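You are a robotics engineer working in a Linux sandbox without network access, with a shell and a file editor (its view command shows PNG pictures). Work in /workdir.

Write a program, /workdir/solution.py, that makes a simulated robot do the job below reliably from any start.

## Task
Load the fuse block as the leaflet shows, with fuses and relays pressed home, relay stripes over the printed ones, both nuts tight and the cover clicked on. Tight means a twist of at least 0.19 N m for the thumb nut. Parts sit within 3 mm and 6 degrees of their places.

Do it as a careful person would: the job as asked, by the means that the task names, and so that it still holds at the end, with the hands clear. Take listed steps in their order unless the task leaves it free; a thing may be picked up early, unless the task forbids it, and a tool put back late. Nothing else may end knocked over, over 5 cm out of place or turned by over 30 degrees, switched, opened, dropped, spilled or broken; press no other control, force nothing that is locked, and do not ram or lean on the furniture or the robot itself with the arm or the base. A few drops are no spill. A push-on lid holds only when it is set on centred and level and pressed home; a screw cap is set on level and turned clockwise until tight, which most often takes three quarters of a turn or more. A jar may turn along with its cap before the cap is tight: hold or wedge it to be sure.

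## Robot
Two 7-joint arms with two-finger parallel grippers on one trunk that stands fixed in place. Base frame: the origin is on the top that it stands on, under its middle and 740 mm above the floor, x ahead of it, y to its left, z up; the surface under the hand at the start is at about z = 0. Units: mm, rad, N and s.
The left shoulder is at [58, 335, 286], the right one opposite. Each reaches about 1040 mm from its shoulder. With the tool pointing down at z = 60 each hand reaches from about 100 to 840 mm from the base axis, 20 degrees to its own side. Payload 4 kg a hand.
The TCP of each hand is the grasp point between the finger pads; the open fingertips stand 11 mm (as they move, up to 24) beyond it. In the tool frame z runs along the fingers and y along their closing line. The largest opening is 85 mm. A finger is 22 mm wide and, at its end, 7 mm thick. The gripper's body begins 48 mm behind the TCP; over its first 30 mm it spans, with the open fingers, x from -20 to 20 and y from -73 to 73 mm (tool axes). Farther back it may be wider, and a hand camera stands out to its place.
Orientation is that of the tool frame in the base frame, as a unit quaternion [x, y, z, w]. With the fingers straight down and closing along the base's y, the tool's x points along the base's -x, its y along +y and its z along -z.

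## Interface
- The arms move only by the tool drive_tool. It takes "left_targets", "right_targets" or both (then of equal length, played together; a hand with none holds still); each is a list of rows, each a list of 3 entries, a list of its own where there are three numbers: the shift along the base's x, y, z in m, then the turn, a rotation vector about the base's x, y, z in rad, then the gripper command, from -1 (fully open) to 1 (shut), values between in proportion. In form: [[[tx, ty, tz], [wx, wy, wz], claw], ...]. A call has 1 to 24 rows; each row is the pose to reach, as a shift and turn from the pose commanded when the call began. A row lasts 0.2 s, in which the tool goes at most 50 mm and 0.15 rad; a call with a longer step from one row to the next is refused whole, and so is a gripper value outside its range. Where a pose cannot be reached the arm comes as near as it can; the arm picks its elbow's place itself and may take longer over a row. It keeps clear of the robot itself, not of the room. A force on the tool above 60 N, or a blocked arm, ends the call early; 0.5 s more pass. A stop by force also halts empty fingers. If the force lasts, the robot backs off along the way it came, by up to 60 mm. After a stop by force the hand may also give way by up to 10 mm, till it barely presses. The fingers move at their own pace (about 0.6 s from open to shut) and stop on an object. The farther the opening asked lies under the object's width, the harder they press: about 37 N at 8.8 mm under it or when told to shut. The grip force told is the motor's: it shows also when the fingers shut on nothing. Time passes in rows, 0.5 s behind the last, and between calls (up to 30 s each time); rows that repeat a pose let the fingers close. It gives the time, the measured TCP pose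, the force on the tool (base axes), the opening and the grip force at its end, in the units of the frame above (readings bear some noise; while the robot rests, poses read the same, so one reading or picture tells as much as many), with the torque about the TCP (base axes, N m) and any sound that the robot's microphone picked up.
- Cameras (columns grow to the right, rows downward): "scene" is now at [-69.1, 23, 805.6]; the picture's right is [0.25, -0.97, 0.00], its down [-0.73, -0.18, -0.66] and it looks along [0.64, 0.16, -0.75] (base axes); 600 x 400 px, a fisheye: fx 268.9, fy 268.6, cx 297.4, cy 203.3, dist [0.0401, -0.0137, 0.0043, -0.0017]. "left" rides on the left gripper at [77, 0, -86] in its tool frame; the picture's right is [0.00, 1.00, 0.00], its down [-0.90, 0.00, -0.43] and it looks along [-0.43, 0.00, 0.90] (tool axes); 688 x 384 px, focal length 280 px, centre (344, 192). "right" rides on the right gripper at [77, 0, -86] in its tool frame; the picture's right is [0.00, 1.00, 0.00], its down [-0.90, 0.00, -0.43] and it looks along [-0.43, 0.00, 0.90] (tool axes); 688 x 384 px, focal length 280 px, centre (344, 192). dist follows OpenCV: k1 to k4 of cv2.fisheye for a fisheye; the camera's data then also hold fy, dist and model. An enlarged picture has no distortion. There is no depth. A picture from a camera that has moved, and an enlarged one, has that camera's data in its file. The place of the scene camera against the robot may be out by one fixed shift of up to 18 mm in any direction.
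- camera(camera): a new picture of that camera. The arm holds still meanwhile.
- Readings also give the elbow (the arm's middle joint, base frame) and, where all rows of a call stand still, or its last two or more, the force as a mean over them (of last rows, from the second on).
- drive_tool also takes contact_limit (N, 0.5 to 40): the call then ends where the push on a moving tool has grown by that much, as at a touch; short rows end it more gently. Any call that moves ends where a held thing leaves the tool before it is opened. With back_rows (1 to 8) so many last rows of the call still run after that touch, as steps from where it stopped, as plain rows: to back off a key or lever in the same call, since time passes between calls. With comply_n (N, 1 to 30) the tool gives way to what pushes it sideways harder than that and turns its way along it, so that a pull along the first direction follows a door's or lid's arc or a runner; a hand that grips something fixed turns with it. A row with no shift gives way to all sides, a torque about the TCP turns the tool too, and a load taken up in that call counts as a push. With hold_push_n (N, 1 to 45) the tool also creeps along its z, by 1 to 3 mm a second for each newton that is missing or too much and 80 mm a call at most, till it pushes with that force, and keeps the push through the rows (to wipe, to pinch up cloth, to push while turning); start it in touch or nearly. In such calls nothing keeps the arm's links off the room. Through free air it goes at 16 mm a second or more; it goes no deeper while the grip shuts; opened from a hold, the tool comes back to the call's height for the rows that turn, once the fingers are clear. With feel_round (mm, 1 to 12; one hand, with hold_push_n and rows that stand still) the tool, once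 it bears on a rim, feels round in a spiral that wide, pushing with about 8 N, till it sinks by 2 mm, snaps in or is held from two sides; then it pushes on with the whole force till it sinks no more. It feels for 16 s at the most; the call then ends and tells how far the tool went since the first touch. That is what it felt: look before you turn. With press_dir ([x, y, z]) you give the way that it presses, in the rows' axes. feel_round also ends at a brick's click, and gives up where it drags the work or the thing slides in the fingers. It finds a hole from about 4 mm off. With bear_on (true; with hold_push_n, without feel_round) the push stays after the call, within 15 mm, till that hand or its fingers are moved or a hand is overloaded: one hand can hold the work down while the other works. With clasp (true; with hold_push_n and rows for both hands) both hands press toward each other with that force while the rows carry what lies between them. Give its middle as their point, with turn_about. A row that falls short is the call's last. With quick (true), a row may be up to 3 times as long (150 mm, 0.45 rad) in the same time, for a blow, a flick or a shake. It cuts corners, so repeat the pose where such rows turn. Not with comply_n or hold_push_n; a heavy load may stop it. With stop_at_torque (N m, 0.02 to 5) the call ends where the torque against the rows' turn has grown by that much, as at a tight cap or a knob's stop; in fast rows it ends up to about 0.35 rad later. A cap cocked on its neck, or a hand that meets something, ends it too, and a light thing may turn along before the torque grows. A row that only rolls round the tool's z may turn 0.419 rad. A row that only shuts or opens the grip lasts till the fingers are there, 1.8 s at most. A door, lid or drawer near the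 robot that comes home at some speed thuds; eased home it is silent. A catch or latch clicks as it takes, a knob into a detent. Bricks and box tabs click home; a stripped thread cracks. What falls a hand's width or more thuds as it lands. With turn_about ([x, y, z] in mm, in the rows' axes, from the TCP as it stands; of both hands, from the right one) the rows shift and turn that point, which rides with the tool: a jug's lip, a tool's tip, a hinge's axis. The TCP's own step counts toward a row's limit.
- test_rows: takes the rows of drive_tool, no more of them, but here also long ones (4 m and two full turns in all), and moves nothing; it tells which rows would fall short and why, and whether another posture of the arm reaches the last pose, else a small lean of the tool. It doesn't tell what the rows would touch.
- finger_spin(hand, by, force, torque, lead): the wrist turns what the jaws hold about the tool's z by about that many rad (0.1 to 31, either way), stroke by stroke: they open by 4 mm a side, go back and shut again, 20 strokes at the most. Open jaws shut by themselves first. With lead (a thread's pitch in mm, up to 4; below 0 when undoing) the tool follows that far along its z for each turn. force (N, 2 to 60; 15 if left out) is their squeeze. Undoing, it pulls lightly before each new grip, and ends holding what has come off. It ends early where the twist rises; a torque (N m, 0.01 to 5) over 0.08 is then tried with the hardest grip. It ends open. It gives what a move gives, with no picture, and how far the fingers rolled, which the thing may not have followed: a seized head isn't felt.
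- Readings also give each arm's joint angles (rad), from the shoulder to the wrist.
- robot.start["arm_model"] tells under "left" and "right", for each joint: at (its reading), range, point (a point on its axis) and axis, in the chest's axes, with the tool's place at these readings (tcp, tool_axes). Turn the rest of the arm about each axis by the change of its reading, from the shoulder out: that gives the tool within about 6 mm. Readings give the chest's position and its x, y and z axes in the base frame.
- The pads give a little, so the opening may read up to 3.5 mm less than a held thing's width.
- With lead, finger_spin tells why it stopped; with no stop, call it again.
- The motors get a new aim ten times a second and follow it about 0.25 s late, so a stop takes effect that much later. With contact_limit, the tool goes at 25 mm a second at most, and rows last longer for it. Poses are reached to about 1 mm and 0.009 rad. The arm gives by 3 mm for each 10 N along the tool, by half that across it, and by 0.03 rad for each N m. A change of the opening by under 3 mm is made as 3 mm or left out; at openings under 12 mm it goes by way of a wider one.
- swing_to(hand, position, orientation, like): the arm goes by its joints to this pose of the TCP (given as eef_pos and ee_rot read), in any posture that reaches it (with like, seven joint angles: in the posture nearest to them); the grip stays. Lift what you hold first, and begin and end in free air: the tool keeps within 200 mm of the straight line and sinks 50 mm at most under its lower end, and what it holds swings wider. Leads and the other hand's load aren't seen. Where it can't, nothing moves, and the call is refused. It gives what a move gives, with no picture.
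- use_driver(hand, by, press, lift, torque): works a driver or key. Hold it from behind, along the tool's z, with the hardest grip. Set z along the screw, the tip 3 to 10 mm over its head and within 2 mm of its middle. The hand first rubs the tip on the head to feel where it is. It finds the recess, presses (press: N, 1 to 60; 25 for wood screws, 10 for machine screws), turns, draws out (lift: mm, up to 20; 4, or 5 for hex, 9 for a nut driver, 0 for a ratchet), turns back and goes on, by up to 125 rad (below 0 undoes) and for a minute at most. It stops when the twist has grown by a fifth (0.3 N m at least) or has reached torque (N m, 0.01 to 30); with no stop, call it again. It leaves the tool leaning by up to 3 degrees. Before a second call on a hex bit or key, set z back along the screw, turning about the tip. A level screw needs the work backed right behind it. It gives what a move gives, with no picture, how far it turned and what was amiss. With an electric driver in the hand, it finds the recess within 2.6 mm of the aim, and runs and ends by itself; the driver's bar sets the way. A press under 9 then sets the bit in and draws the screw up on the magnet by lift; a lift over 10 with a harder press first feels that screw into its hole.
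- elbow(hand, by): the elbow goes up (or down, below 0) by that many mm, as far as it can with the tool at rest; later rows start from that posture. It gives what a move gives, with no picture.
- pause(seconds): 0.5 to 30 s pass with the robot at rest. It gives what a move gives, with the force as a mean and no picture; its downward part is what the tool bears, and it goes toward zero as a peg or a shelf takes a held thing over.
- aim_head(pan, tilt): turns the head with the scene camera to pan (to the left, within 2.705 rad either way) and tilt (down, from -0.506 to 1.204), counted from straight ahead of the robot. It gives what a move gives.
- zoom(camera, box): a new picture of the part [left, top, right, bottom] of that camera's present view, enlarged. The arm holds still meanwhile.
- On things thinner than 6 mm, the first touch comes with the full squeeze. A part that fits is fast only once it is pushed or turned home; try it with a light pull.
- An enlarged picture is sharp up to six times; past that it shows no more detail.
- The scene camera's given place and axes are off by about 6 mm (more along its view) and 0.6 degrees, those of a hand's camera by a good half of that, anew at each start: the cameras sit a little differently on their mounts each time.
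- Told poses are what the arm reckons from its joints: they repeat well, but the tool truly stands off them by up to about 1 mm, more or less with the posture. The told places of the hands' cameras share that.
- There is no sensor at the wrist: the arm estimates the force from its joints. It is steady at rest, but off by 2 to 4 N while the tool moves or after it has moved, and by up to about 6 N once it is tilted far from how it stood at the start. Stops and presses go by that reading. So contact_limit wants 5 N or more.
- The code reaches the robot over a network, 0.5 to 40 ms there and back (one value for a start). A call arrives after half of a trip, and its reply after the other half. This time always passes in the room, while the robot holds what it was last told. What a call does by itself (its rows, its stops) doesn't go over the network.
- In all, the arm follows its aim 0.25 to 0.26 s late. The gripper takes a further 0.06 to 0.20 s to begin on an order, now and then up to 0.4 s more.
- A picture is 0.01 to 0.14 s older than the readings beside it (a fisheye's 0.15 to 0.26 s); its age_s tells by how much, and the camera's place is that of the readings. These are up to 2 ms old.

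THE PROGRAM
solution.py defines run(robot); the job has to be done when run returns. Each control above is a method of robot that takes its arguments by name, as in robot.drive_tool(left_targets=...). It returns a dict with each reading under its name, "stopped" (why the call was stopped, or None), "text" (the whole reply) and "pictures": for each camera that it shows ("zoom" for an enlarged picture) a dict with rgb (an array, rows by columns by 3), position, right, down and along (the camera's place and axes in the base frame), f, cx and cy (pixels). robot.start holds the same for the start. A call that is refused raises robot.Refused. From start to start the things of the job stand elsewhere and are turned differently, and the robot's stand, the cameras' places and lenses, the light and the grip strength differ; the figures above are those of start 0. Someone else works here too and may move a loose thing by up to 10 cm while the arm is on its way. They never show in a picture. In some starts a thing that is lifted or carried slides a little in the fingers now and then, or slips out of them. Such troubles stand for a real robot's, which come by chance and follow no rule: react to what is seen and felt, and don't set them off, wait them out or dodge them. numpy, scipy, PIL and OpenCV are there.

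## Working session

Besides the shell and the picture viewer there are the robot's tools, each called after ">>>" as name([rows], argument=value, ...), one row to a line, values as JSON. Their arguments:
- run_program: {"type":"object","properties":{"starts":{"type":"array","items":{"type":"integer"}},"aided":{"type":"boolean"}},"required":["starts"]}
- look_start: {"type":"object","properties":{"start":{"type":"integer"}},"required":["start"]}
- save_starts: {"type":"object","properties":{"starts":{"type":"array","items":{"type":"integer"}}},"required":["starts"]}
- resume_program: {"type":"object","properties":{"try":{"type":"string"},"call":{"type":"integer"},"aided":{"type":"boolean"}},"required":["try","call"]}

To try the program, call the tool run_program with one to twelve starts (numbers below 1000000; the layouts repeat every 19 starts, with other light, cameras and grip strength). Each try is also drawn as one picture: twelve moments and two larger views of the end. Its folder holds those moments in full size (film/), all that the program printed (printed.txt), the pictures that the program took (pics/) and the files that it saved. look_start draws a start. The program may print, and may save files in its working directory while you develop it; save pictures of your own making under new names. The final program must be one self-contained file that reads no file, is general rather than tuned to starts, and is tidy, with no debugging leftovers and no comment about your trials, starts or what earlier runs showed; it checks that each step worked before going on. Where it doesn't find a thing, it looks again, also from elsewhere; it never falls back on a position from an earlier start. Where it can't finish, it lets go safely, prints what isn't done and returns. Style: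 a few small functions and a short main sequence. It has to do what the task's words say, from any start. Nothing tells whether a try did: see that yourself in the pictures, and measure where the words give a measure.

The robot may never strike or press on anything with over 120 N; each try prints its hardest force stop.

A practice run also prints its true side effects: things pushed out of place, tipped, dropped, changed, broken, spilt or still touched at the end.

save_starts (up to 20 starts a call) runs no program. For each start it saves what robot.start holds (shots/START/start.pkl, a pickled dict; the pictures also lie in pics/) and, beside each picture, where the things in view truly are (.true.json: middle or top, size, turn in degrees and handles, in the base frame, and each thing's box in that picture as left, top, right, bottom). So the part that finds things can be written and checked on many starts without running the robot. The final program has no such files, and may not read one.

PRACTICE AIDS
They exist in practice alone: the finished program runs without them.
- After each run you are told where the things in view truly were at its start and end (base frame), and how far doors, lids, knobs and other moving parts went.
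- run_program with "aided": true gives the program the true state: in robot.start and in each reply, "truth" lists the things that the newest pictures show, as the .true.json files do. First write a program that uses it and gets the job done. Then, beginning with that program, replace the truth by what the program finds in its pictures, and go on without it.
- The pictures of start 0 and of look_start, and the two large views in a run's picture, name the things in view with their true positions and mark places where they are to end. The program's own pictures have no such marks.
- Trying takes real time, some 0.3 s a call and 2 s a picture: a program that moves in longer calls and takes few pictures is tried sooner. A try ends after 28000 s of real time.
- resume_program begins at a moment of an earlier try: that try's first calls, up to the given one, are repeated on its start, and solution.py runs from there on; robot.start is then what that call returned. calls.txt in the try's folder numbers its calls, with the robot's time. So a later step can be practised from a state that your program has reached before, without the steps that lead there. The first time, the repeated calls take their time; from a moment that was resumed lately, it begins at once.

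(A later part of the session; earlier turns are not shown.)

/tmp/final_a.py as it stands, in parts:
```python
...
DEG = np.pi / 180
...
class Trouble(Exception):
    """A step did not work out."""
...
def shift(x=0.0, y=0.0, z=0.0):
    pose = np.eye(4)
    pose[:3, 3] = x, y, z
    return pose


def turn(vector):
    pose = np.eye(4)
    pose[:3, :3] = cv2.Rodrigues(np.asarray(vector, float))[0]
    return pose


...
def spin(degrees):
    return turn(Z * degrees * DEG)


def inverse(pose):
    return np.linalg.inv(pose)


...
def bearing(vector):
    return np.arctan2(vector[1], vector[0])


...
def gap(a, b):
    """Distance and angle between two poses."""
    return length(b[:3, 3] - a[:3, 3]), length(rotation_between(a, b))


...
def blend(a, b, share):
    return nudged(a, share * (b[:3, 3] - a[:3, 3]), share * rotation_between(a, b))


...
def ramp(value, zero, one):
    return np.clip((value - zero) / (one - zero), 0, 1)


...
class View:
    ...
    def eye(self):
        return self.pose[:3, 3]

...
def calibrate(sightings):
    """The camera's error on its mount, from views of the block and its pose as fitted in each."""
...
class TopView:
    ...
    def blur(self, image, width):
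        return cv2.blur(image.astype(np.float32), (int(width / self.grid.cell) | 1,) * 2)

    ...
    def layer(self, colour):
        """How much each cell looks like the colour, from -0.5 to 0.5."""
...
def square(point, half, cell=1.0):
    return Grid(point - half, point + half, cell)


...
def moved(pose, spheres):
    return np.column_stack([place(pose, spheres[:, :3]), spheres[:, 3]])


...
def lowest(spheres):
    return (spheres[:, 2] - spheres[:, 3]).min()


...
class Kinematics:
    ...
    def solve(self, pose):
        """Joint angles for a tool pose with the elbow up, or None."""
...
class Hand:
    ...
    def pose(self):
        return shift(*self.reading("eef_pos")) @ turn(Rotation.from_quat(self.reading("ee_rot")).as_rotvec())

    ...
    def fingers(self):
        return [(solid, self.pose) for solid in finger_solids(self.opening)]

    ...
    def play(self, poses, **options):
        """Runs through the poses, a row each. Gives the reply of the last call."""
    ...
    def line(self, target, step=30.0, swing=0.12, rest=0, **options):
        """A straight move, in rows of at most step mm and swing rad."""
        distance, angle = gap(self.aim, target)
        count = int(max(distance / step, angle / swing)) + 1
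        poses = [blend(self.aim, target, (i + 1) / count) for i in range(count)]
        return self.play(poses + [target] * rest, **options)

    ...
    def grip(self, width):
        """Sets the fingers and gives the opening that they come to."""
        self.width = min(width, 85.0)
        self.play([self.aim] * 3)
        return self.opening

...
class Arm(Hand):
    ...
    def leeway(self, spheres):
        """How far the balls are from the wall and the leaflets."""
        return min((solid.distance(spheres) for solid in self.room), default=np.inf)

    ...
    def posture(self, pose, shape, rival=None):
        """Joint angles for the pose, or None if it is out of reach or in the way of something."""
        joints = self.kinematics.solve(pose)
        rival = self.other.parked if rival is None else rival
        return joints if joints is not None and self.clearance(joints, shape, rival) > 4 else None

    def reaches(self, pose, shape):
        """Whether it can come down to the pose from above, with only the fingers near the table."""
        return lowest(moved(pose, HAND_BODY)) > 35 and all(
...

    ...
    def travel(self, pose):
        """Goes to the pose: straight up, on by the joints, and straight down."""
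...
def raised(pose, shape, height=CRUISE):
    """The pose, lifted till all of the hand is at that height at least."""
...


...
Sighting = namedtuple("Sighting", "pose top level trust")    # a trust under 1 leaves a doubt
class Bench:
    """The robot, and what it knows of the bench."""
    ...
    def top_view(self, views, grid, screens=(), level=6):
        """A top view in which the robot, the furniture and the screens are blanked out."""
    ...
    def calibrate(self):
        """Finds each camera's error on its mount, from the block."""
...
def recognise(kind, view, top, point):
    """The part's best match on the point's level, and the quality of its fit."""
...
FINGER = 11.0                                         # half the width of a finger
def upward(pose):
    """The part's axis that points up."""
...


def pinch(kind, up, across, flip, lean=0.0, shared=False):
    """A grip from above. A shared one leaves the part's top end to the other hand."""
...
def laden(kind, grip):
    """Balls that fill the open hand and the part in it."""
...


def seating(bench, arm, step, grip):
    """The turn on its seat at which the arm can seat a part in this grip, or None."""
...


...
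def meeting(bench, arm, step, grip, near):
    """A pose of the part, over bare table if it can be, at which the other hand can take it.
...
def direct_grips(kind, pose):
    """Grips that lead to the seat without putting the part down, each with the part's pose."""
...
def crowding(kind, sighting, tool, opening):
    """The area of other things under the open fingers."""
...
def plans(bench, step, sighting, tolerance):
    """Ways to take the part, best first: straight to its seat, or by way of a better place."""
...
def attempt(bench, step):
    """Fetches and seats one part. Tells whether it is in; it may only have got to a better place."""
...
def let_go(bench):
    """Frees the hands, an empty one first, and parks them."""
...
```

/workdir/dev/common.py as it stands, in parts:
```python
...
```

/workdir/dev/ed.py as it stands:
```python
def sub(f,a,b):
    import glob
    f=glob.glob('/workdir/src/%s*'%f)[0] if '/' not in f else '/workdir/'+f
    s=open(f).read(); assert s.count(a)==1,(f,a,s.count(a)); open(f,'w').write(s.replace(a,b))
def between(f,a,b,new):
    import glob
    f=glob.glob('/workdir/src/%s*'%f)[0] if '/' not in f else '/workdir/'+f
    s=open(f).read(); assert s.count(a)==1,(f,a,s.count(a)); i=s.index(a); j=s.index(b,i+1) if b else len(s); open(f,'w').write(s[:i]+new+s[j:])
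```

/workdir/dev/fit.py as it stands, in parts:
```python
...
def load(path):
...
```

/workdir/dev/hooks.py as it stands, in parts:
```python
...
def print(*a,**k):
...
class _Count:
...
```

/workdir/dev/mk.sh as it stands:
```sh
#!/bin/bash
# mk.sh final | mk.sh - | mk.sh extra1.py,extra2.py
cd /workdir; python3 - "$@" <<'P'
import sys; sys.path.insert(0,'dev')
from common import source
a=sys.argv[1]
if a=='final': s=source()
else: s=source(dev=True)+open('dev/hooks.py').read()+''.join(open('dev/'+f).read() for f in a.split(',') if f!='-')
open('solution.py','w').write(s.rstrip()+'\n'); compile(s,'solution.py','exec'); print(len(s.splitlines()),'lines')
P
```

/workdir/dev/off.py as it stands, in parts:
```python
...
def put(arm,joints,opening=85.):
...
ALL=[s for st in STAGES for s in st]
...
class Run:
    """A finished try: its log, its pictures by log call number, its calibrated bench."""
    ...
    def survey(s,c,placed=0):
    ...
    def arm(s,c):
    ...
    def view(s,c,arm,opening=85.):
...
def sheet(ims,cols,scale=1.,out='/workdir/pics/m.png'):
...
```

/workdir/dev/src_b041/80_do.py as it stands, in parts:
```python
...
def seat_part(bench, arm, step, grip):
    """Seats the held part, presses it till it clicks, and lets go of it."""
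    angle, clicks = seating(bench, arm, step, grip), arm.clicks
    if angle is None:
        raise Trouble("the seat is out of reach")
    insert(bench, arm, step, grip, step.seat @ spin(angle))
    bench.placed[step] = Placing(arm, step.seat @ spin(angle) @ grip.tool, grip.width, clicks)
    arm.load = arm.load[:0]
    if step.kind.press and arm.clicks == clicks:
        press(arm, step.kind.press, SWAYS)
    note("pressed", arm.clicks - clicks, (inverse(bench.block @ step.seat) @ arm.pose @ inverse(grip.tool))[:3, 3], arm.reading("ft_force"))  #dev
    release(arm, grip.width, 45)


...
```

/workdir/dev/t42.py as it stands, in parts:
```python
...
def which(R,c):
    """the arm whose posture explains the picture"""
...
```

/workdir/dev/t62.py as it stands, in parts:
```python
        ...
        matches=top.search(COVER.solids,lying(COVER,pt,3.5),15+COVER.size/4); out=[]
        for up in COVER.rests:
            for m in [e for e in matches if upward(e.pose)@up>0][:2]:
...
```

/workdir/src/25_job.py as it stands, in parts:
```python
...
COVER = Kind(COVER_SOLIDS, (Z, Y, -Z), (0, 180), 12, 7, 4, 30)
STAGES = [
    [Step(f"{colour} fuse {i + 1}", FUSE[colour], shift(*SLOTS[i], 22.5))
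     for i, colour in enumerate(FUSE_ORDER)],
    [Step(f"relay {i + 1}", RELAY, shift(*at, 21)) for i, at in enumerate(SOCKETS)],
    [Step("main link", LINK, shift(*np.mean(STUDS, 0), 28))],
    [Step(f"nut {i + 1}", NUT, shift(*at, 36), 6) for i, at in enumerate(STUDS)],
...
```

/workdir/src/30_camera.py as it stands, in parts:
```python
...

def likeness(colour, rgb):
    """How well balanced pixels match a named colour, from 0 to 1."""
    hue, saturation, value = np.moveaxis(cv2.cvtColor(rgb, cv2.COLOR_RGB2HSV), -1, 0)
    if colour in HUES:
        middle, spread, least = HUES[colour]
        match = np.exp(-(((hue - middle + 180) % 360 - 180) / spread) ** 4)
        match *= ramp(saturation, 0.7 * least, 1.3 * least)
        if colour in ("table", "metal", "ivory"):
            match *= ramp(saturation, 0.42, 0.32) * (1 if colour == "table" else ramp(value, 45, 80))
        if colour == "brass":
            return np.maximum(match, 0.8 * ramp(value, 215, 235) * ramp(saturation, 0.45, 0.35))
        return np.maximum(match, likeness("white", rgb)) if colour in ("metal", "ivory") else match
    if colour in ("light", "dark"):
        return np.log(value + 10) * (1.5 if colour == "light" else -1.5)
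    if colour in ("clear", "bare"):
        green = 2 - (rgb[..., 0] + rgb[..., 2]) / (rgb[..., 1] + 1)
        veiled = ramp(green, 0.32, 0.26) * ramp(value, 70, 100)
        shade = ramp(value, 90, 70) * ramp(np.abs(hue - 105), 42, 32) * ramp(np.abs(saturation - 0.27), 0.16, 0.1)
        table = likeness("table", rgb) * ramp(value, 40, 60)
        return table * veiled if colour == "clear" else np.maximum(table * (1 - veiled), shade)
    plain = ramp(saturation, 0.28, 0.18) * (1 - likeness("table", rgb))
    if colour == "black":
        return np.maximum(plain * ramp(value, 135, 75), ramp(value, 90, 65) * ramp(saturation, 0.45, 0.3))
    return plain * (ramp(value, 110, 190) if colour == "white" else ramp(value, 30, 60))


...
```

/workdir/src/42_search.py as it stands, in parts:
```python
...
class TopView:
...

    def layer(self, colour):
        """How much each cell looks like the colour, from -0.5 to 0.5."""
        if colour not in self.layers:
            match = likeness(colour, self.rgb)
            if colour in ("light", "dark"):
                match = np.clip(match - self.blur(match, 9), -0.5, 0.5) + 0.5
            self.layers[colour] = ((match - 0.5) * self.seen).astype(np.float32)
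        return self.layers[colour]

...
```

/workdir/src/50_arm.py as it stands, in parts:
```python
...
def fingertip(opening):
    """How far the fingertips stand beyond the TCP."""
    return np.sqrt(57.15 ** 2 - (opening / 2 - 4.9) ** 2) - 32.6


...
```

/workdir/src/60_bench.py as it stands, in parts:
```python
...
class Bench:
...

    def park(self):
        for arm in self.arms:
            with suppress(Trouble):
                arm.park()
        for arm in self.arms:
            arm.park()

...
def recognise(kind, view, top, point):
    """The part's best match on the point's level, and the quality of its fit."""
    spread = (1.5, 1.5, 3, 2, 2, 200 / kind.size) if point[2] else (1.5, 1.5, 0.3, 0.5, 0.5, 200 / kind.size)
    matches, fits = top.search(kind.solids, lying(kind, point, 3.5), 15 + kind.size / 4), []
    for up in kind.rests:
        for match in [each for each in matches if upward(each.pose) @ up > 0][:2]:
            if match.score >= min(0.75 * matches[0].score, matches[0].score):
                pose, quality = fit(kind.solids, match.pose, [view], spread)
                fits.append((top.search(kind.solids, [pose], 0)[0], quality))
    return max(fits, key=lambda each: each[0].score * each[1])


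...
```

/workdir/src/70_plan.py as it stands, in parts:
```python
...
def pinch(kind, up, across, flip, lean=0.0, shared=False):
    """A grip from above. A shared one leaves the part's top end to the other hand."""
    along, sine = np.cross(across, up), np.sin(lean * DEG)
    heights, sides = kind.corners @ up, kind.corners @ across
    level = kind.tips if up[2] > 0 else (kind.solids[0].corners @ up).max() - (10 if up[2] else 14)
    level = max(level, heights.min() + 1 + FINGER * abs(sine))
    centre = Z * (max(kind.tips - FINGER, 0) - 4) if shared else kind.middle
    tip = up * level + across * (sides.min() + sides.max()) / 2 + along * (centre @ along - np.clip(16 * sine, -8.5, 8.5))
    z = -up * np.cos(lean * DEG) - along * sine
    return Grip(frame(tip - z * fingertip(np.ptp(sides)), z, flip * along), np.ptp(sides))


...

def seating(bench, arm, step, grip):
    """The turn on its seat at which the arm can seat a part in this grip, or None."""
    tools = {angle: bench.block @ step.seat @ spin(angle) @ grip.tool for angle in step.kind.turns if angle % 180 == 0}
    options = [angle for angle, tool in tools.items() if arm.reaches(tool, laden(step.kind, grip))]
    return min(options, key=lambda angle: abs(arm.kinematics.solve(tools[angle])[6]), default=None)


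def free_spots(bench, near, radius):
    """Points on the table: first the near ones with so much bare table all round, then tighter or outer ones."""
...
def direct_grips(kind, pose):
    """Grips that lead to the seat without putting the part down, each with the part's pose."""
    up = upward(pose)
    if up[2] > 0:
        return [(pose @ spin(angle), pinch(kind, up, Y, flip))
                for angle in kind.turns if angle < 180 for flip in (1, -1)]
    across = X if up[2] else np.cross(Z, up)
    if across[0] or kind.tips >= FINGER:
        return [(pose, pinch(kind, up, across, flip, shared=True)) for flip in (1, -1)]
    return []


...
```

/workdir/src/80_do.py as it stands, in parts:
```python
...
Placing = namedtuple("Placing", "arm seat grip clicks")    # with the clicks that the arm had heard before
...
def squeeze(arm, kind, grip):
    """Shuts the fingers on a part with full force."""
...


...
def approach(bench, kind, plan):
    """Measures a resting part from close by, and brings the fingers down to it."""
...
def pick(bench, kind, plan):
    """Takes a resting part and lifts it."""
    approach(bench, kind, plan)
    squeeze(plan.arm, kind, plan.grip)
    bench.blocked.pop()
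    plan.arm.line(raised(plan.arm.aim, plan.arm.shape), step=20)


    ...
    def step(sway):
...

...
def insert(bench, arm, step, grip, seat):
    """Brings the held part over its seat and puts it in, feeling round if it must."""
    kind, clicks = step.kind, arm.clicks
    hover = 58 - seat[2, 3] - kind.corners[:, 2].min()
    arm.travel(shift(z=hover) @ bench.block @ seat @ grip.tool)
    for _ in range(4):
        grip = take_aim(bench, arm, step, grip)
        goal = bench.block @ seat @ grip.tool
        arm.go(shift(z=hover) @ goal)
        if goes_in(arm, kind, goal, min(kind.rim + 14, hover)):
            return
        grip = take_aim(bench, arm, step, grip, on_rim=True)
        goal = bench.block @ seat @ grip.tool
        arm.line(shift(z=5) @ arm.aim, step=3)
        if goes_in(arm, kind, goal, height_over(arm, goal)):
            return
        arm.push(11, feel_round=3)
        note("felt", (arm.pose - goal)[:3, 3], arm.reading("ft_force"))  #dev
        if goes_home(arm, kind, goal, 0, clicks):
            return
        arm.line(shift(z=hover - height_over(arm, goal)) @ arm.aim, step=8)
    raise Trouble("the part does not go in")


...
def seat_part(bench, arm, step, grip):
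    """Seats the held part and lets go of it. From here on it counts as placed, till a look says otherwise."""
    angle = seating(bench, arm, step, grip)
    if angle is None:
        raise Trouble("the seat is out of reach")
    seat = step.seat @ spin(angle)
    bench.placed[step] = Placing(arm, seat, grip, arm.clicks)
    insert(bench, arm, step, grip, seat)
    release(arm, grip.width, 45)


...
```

View /workdir/pics/m.png

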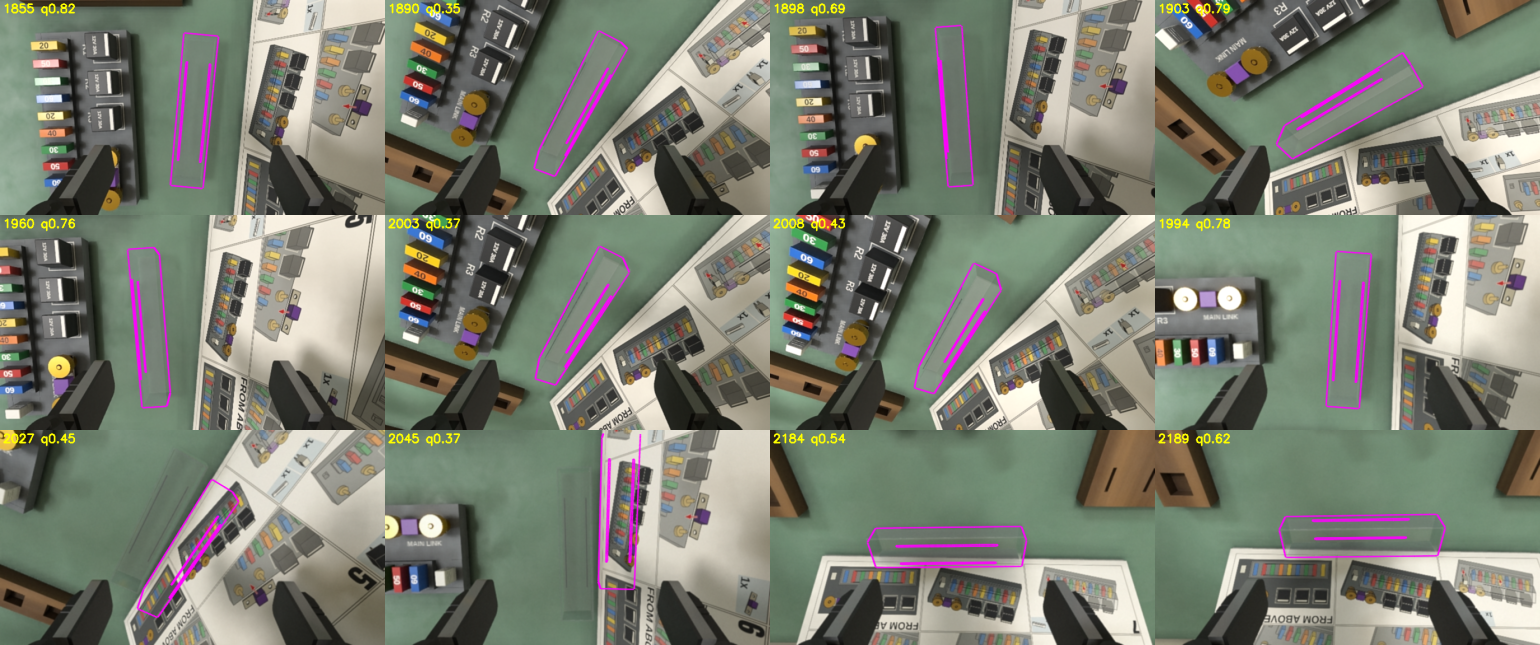

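```bash
cd /workdir && python3 - <<'E'
import pickle
s=pickle.load(open('/workdir/shots/0/start.pkl','rb')); print(s['arm_model']['left']['range'])
E
PYTHONPATH=dev python3 - <<'E'
from ed import *
sub('50','''    def park(self):
        if gap''','''    def close_to(self, pose):
        """Whether the pose is near, with a clear and smooth way to it on the higher of the two levels."""
        distance, angle = gap(self.aim, pose)
        if distance > 240 or angle > 1.6:
            return False
        ends = [shift(z=max(self.aim[2, 3], pose[2, 3]) - each[2, 3]) @ each for each in (self.aim, pose)]
        postures = [self.posture(blend(*ends, share), self.shape) for share in np.linspace(0, 1, 9)]
        return all(each is not None for each in postures) and np.abs(np.diff(postures, axis=0)).max() < 0.4

    def carry(self, pose):
        """Takes the load up to the pose: straight over if it is close, else by the high way."""
        if pose[2, 3] < self.aim[2, 3] or not self.close_to(pose):
            return self.travel(pose)
        self.line(shift(z=(pose - self.aim)[2, 3]) @ self.aim, step=15)
        self.line(pose, step=20)

    def park(self):
        if gap''')
sub('70','''def seating(bench, arm, step, grip):
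    """The turn on its seat at which the arm can seat a part in this grip, or None."""
    tools = {angle: bench.block @ step.seat @ spin(angle) @ grip.tool for angle in step.kind.turns if angle % 180 == 0}
    options = [angle for angle, tool in tools.items() if arm.reaches(tool, laden(step.kind, grip))]
    return min(options, key=lambda angle: abs(arm.kinematics.solve(tools[angle])[6]), default=None)
''','''def seating(bench, arm, step, grip):
    """The turn on its seat at which the arm can seat a part in this grip, or None."""
    tools = {angle: bench.block @ step.seat @ spin(angle) @ grip.tool for angle in step.kind.turns if angle % 180 == 0}
    rolls = {angle: abs(arm.kinematics.solve(tool)[6]) for angle, tool in tools.items()
             if arm.reaches(tool, laden(step.kind, grip))}
    return min(rolls, key=lambda angle: min(rolls[angle], 0 if rolls[angle] < 2.8 and arm.close_to(tools[angle]) else 9),
               default=None)
''')
sub('80','''    """Takes a resting part and lifts it."""
    approach(bench, kind, plan)
    squeeze(plan.arm, kind, plan.grip)
    bench.blocked.pop()
    plan.arm.line(raised(plan.arm.aim, plan.arm.shape), step=20)
''','''    """Grips a resting part."""
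    approach(bench, kind, plan)
    squeeze(plan.arm, kind, plan.grip)
    bench.blocked.pop()
''')
sub('80','''    hover = 58 - seat[2, 3] - kind.corners[:, 2].min()
    arm.travel(shift(z=hover) @ bench.block @ seat @ grip.tool)
''','''    hover = 58 - seat[2, 3] - kind.corners[:, 2].min()
    arm.carry(shift(z=hover) @ bench.block @ seat @ grip.tool)
    bench.placed[step] = Placing(arm, seat, grip, clicks)
''')
sub('80','''    seat = step.seat @ spin(angle)
    bench.placed[step] = Placing(arm, seat, grip, arm.clicks)
    insert(bench, arm, step, grip, seat)
''','''    insert(bench, arm, step, grip, step.seat @ spin(angle))
''')
E
grep -n "\] survey" runs/050_start80/log.txt | sed -n '/\[18[0-9][0-9]|/p' | cut -c1-60; grep -n "\] survey" runs/050_start81/log.txt | sed -n '/\[19[0-9][0-9]|/p' | cut -c1-60; python3 dev/res2.py 050_start80 1851 16 '[16]'
```

```text
[[-3.05433, 3.05433], [-2.19911, 2.19911], [-3.05433, 3.05433], [0.03491, 2.53073], [-3.05433, 3.05433], [-2.04204, 2.04204], [-3.05433, 3.05433]]
515:[1851|3232] survey d209 [307.9 -64.9   0.    0.    0.  -
524:[1872|3280] survey d212 [307.9 -64.9   0.    0.    0.  -
529:[1883|3298] survey d215 [308.1 -65.    0.    0.    0.  -
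526:[1906|3329] survey d215 [233.3 -78.7   0.    0.    0.   
535:[1924|3365] survey d218 [233.2 -78.7   0.    0.    0.   
540:[1935|3386] survey d221 [233.3 -78.7   0.    0.    0.   
555:[1990|3477] survey d229 [233.3 -78.7   0.    0.    0.   
1891 lines
resume at call 1845
```

>>> resume_program(try="050_start80", call=1845)

```text
start 80: the program ran to its end; ended at 3246 s after 36 calls; force stops 0; side effects: none; picture: runs/051_start80/film.png
truly, at the start (base frame, mm): fuse block middle [306.0, -58.0, 23.0], turned -88.0 degrees; main fuse link middle [292.0, -355.0, 8.0], turned -54.0 degrees; yellow fuse middle [136.0, 271.0, 5.0], turned 78.0 degrees; red fuse middle [235.0, 237.0, 5.0], turned 47.0 degrees; green fuse middle [139.0, 108.0, 5.0], turned -146.0 degrees; blue fuse middle [58.0, 118.0, 5.0], turned -43.0 degrees; yellow fuse middle [489.0, 264.0, 5.0], turned 87.0 degrees; orange fuse middle [320.0, 265.0, 5.0], turned 63.0 degrees; green fuse middle [201.0, -42.0, 5.0], turned 140.0 degrees; red fuse middle [110.0, -50.0, 5.0], turned 51.0 degrees; blue fuse middle [383.0, 293.0, 5.0], turned 54.0 degrees; relay middle [361.0, -410.0, 14.0], turned -56.0 degrees; relay middle [449.0, -419.0, 14.0], turned 10.0 degrees; relay middle [209.0, -360.0, 14.0], turned -135.0 degrees; thumb nut middle [204.0, -95.0, 7.0], turned 4.0 degrees; thumb nut middle [139.0, -186.0, 7.0], turned 21.0 degrees
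truly, at the end (base frame, mm): fuse block middle [308.0, -65.0, 23.0], turned -88.0 degrees; main fuse link middle [346.0, -130.0, 36.0], turned 106.0 degrees; fuse puller middle [141.0, -140.0, 19.0], turned -48.0 degrees; yellow fuse middle [277.0, -55.0, 27.0], turned 92.0 degrees; red fuse middle [279.0, -115.0, 27.0], turned 92.0 degrees; green fuse middle [275.0, -15.0, 27.0], turned 92.0 degrees; blue fuse middle [279.0, -135.0, 31.0], turned 92.0 degrees; yellow fuse middle [274.0, 25.0, 27.0], turned -88.0 degrees; orange fuse middle [278.0, -74.0, 31.0], turned -88.0 degrees; green fuse middle [279.0, -95.0, 31.0], turned 92.0 degrees; red fuse middle [275.0, 5.0, 27.0], turned -88.0 degrees; blue fuse middle [444.0, 431.0, 5.0], turned 94.0 degrees; relay middle [337.0, -17.0, 38.0], turned -87.0 degrees; relay middle [363.0, 225.0, 14.0], turned 57.0 degrees; relay middle [335.0, 26.0, 27.0], turned -88.0 degrees; thumb nut middle [314.0, -154.0, 27.0], turned 160.0 degrees
seated ['relay 3', 'main link', 'nut 1', 'nut 2', 'fuse puller', 'cover']
```

```bash
cd /workdir; cat > dev/t63.py <<'E'
import sys,time; sys.path.insert(0,'/workdir/dev')
from off import *
import off
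from t42 import which
off.note=lambda *a:None
ims=[]
for r,cs,pt in (('050_start80',(1855,1890),(445,-60,0)),('050_start81',(1994,2027,2045,2184),(470,-70,0))):
    R=Run(r); pt=np.array(pt,float)
    for c in cs:
        b=R.survey(c,16); a,_=which(R,c); v=R.view(c,a)
        top=b.top_view([v],square(pt,130),a.fingers()); rgb=top.rgb
        green=2-(rgb[...,0]+rgb[...,2])/(rgb[...,1]+1)
        g=lambda x:np.dstack([np.clip(x,0,255)]*3)
        ims.append(np.vstack([np.clip(rgb*(.5+.5*top.seen[...,None])*1.4,0,255),g((top.layer('clear')+.5)*255),g((0.45-green)*800)]).astype(np.uint8))
sheet(ims,6,1.0)
E
python3 dev/t63.py
```

```text
(no output)
```

View /workdir/pics/m.png

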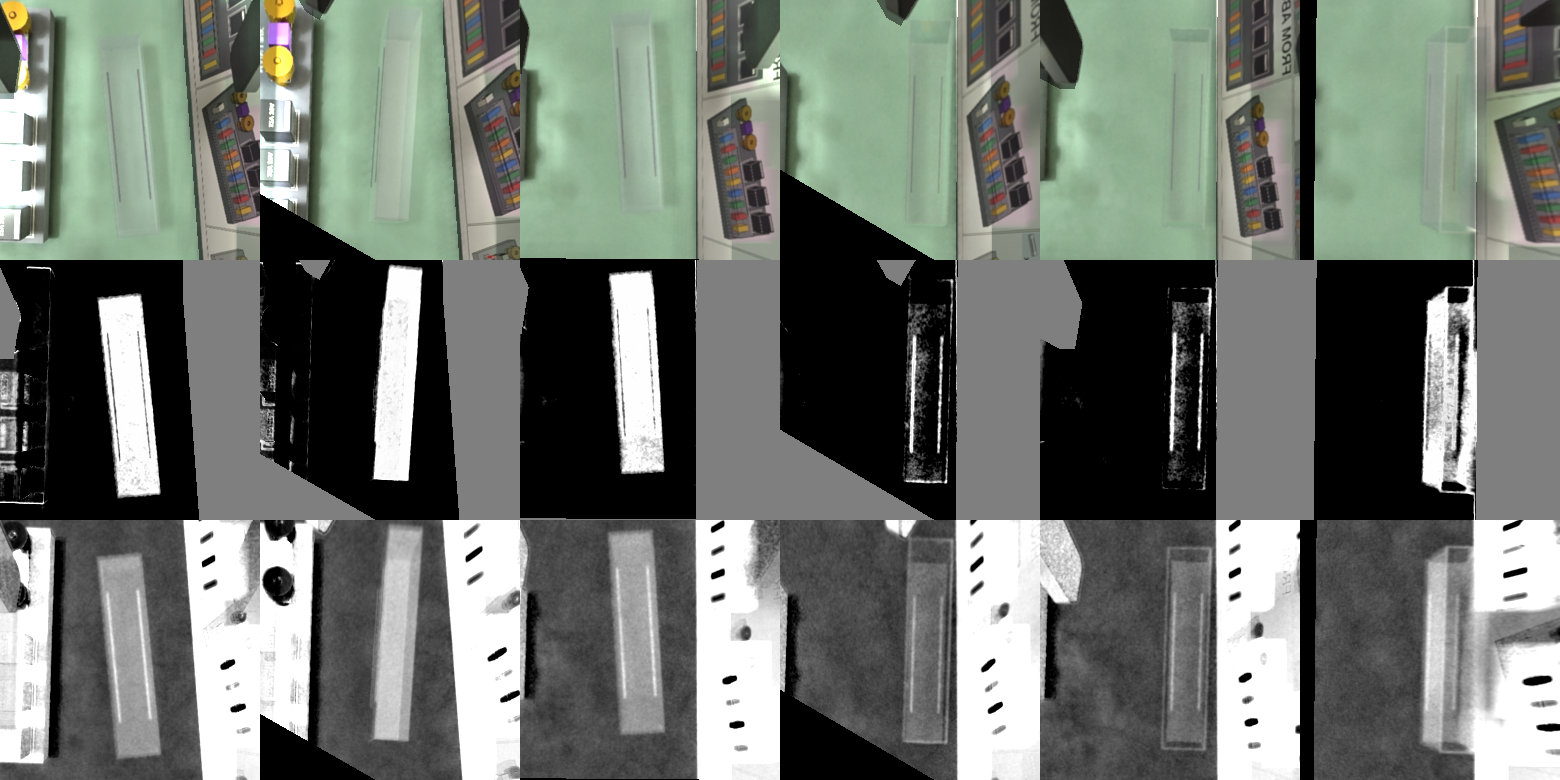

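```bash
cd /workdir && PYTHONPATH=dev python3 - <<'E'
from ed import *
sub('30','''def likeness(colour, rgb):''','''def greenness(rgb):
    return 2 - (rgb[..., 0] + rgb[..., 2]) / (rgb[..., 1] + 1)


def likeness(colour, rgb):''')
sub('30','''        green = 2 - (rgb[..., 0] + rgb[..., 2]) / (rgb[..., 1] + 1)
        veiled = ramp(green, 0.32, 0.26) * ramp(value, 70, 100)
''','''        veiled = ramp(greenness(rgb), 0.32, 0.26) * ramp(value, 70, 100)
''')
sub('42','''            self.layers[colour] = (''','''            if colour == "clear":
                match = np.maximum(match, self.veil())
            self.layers[colour] = (''')
sub('42','''    def layer(self, colour):''','''    def veil(self):
        """Where the table looks a little less green than it does round about."""
        green, table = self.blur(greenness(self.rgb), 4), likeness("table", self.rgb) * ramp(self.rgb[..., 1], 80, 105)
        vivid = table * (green > self.blur(green * table, 80) / self.blur(table + 1e-3, 80)) * (green < 0.42) + 1e-4
        return table * ramp(self.blur(green * vivid, 110) / self.blur(vivid, 110) - green, 0.02, 0.045)

    def layer(self, colour):''')
E
sed -i "s/for r,cs,pt in .*/for r,cs,pt in (('050_start80',(1855,1890),(445,-60,0)),('050_start81',(1994,2027,2045,2184),(470,-70,0))):/" dev/t63.py; cat >> dev/t63.py <<'E'
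W=cv2.imread('/workdir/pics/m.png')[260:520]; ims=[]
for r,c in (('050_start80',1851),('050_start80',1883),('050_start81',2020),('050_start76',1750),('050_start78',2330),('050_start85',1850)):
    R=Run(r); b=R.survey(c,16); ims.append(cv2.resize(np.dstack([(b.top.layer('clear')+.5)*255]*3).astype(np.uint8),(260,413),interpolation=cv2.INTER_AREA))
cv2.imwrite('/workdir/pics/m.png',np.vstack([W,np.hstack(ims)]))
E
python3 dev/t63.py
```

```text
(no output)
```

View /workdir/pics/m.png

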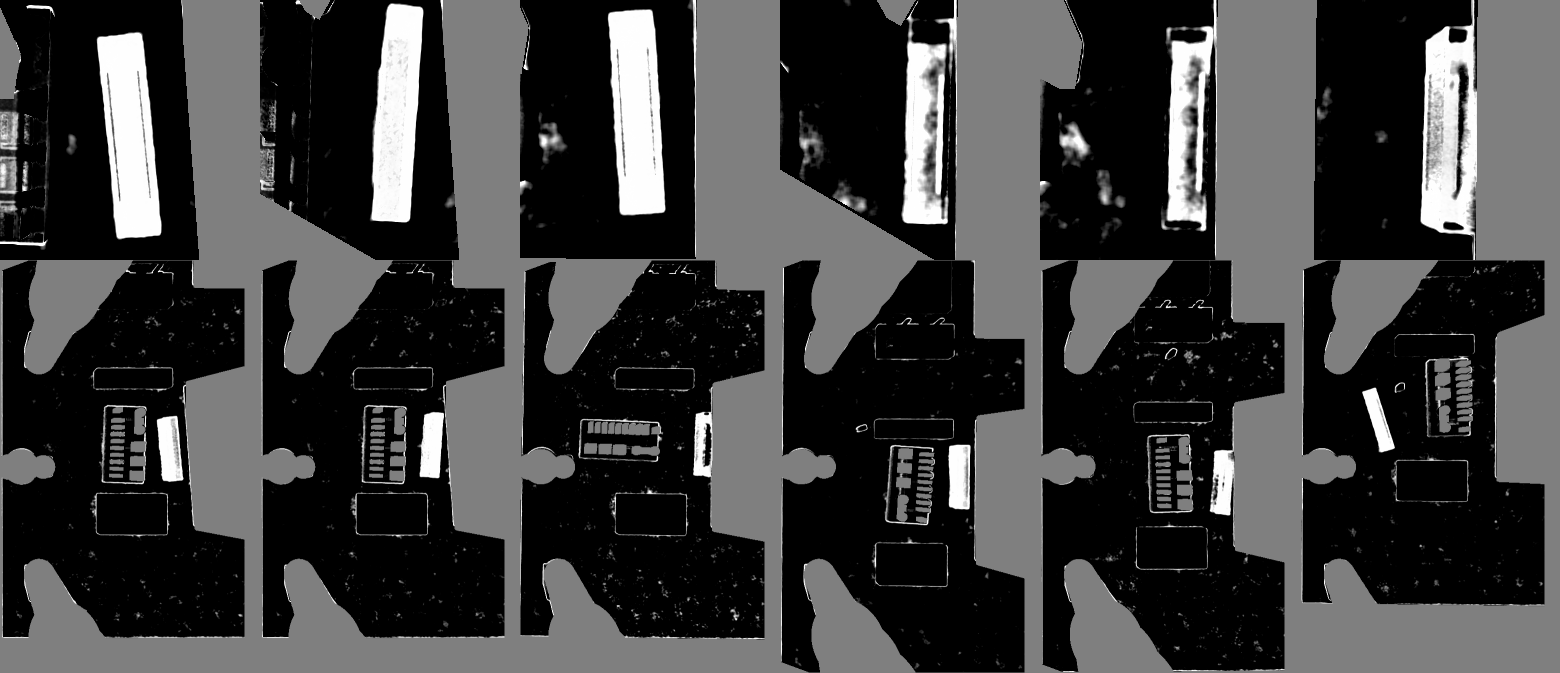

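```bash
cd /workdir && PYTHONPATH=dev python3 - <<'E'
from ed import *
sub('60','''        for match in [each for each in matches if upward(each.pose) @ up > 0][:2]:
''','''        alike = [each for each in matches if upward(each.pose) @ up > 0]
        for match in [alike[0], next(each for each in alike if gap(each.pose, alike[0].pose)[1] > 1)]:
''')
E
sed -i 's/^        for up in COVER.rests:/        for up in []:/; s/^        matches=top.search.*/        out=[]/' dev/t62.py; python3 dev/t62.py
```

```text
050_start80 1855 [] -> [0. 0. 1.] 0.82 0.91 [444. -52.  15.] 4.1
050_start80 1890 [] -> [0. 1. 0.] 0.79 0.85 [445. -62.  21.] 4.0
050_start80 1898 [] -> [0. 1. 0.] 0.69 0.92 [445. -62.  21.] 3.8
050_start80 1903 [] -> [0. 1. 0.] 0.79 0.89 [444. -62.  20.] 4.5
050_start80 1960 [] -> [0. 1. 0.] 0.78 0.9 [445. -61.  20.] 4.0
050_start80 2003 [] -> [0. 1. 0.] 0.83 0.85 [445. -62.  21.] 4.5
050_start80 2008 [] -> [0. 1. 0.] 0.84 0.84 [445. -61.  21.] 4.5
050_start81 1994 [] -> [0. 0. 1.] 0.79 0.92 [456. -85.  15.] 4.1
050_start81 2027 [] -> [-0. -0. -1.] 0.77 0.32 [486. -71.  15.] 4.4
050_start81 2045 [] -> [0. 1. 0.] 0.67 0.3 [489. -69.  21.] 4.0
050_start81 2184 [] -> [-0. -0. -1.] 0.53 0.43 [486. -68.  15.] 4.2
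050_start81 2189 [] -> [-0. -0. -1.] 0.61 0.37 [485. -69.  15.] 4.1
```

View /workdir/pics/m.png

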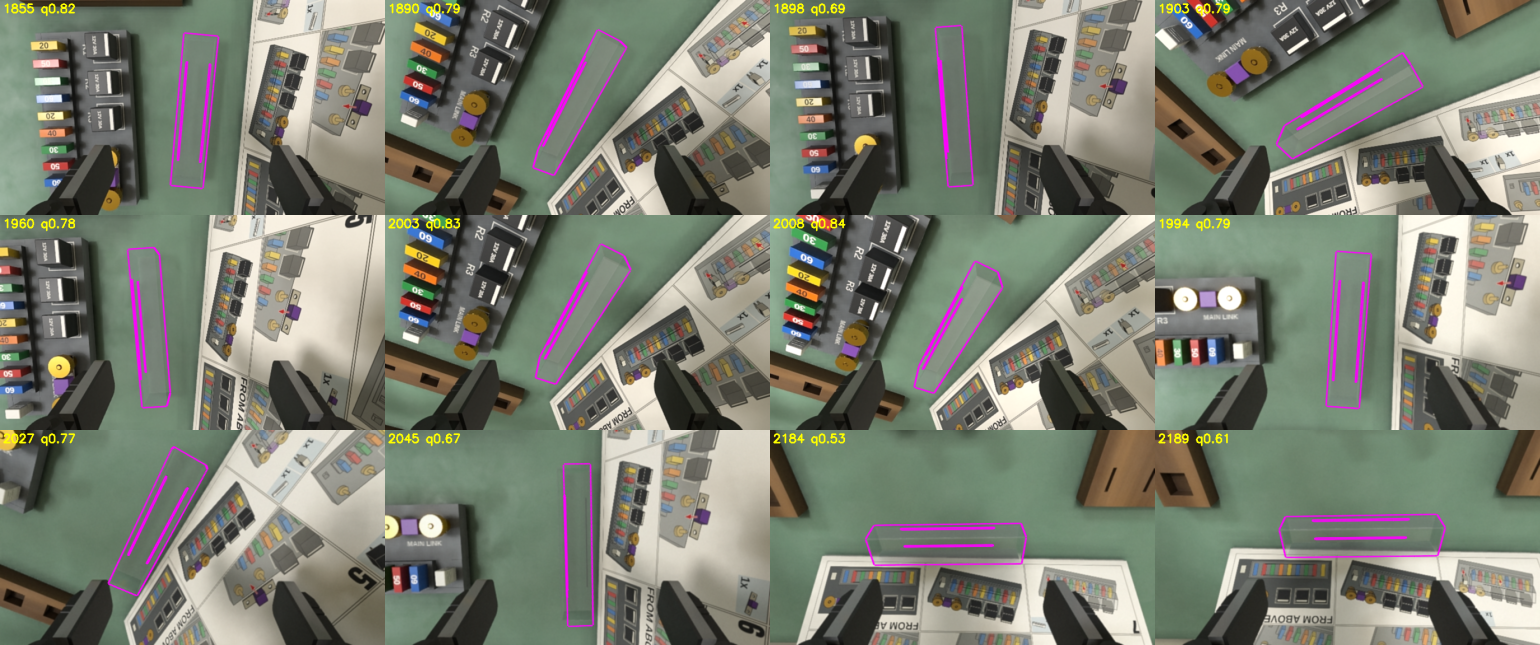

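```bash
cd /workdir && PYTHONPATH=dev python3 - <<'E'
from ed import *
sub('70','''    """A grip from above. A shared one leaves the part's top end to the other hand."""''','''    """A grip from above. A shared one leaves the part's top end, or the cover's middle, to the other hand."""''')
sub('70','''    centre = Z * (max(kind.tips - FINGER, 0) - 4) if shared else kind.middle
''','''    centre = kind.middle
    if shared:
        centre = 55 * flip * along if kind is COVER else Z * (max(kind.tips - FINGER, 0) - 4)
''')
sub('70','''    across = X if up[2] else np.cross(Z, up)
''','''    across = np.cross(X, up) if kind is COVER else X if up[2] else np.cross(Z, up)
''')
sub('50','(opening / 2 - 4.9) ** 2)','(min(opening, 85) / 2 - 4.9) ** 2)')
E
cat > dev/t64.py <<'E'
import sys,time; sys.path.insert(0,'/workdir/dev')
from off import *
import off
from t42 import which
for r,c in (('050_start80',1890),('050_start81',2027)):
    R=Run(r); b=R.survey(c,16); a,pt=which(R,c); v=R.view(c,a)
    top=b.top_view([v],square(pt,70+COVER.size/2),a.fingers()); m,q=recognise(COVER,v,top,pt); s=Sighting(m.pose,top,0,1)
    for x in b.arms: put(x,x.parked)
    for tol in (15,60,150,400):
        t=time.time(); p=next(plans(b,ALL[16],s,tol),None)
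        print(r,tol,p and (p.arm.name,p.grip.width,p.margin,p.landing is not None,(p.pose@p.grip.tool)[:3,3].round()),round(time.time()-t,1))
        if p: 
            if p.landing is None: print(meeting(b,p.arm,ALL[16],p.grip,p.pose[:3,3]).round(2))
            break
    print([ (crowding(COVER,s,pose@g.tool,g.width+6),[x.reaches(pose@g.tool,laden(COVER,g)) for x in b.arms],b.arms[0].leeway(moved(pose@g.tool,laden(COVER,g)))) for pose,g in direct_grips(COVER,m.pose)])
E
python3 dev/t64.py
```

```text
050_start80 15 ('right', np.float64(30.4), 6, False, array([441.,  -7.,  51.])) 0.1
[[ -0.87  -0.35   0.35 500.  ]
 [  0.5   -0.61   0.61 250.  ]
 [  0.     0.71   0.71 130.  ]
 [  0.     0.     0.     1.  ]]
[(np.float64(0.0), [True, True], np.float64(28.079134475638)), (np.float64(0.0), [True, True], np.float64(28.079134475637943))]
050_start81 15 None 0.0
050_start81 60 ('right', np.float64(41.0), 3, False, array([485., -16.,  43.])) 0.0
[[   0.   -1.    0.  410.]
 [   0.    0.    1. -170.]
 [  -1.    0.    0.  220.]
 [   0.    0.    0.    1.]]
[(np.float64(23.0), [True, True], np.float64(6.574058493893801)), (np.float64(99.0), [True, True], np.float64(6.5740584938937445))]
```

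```bash
cd /workdir && cat > dev/_cover.py <<'E'

_pick,_goes_in=pick,goes_in
_D={'left':5,'home':None,'rng':np.random.default_rng(5),'was':0}
def _drop(arm,part,rolls):
    r=_D['rng']; _D['left']-=1
    for _ in range(200):
        roll=r.choice(rolls); p=shift(*_D['home'][:2,3]+r.uniform(-25,15,2),r.uniform(95,120))@spin(np.degrees(bearing(_D['home'][:,0]))+r.uniform(-12,12)+180*r.integers(2))
        level=np.eye(4); level[:3,:3]=(turn(-Z*bearing(part[:,0]))@part)[:3,:3]
        tool=p@turn(X*roll*DEG)@level@shift(z=-15)@inverse(part)@arm.pose
        if arm.posture(tool,arm.shape+(0,0,0,12)) is not None and lowest(moved(tool,arm.shape))>45: break
    arm.travel(tool); arm.width=85
    try: arm.play([arm.aim]*4)
    except Trouble: pass
    raise Trouble('DROPPED roll %d'%roll)
def pick(bench,kind,plan):
    _pick(bench,kind,plan)
    if _D['home'] is None: _D['home']=plan.pose; _D['rng']=np.random.default_rng(int(plan.pose[1,3]*10)%1000)
    up=upward(plan.pose); _D['grip']=plan.grip
    if _D['left']>0 and up[2]>0: _drop(plan.arm,plan.pose,(75,-75))
    if _D['left']>0 and up[1] and _D['was']==0:
        _D['was']=1; _drop(plan.arm,plan.pose,(75*np.sign(up[1]),))
    _D['was']=0
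def goes_in(arm,kind,goal,start):
    if _D['left']>0: _drop(arm,arm.pose@inverse(pinch(COVER,Z,Y,1).tool),(75,-75))
    return _goes_in(arm,kind,goal,start)
def run(robot):
    b=Bench(_Count(robot)); b.calibrate(); step=STAGES[-1][0]
    for k in range(14):
        try:
            if attempt(b,step): print('SEATED'); break
        except Trouble as t:
            print(t); b.lost+=[a.aim[:3,3]*(1,1,0) for a in b.arms if len(a.load)]; let_go(b)
            if 'in sight' in str(t) or 'cannot be taken' in str(t): break
    let_go(b)
E
dev/mk.sh _cover.py
```

```text
1930 lines
```

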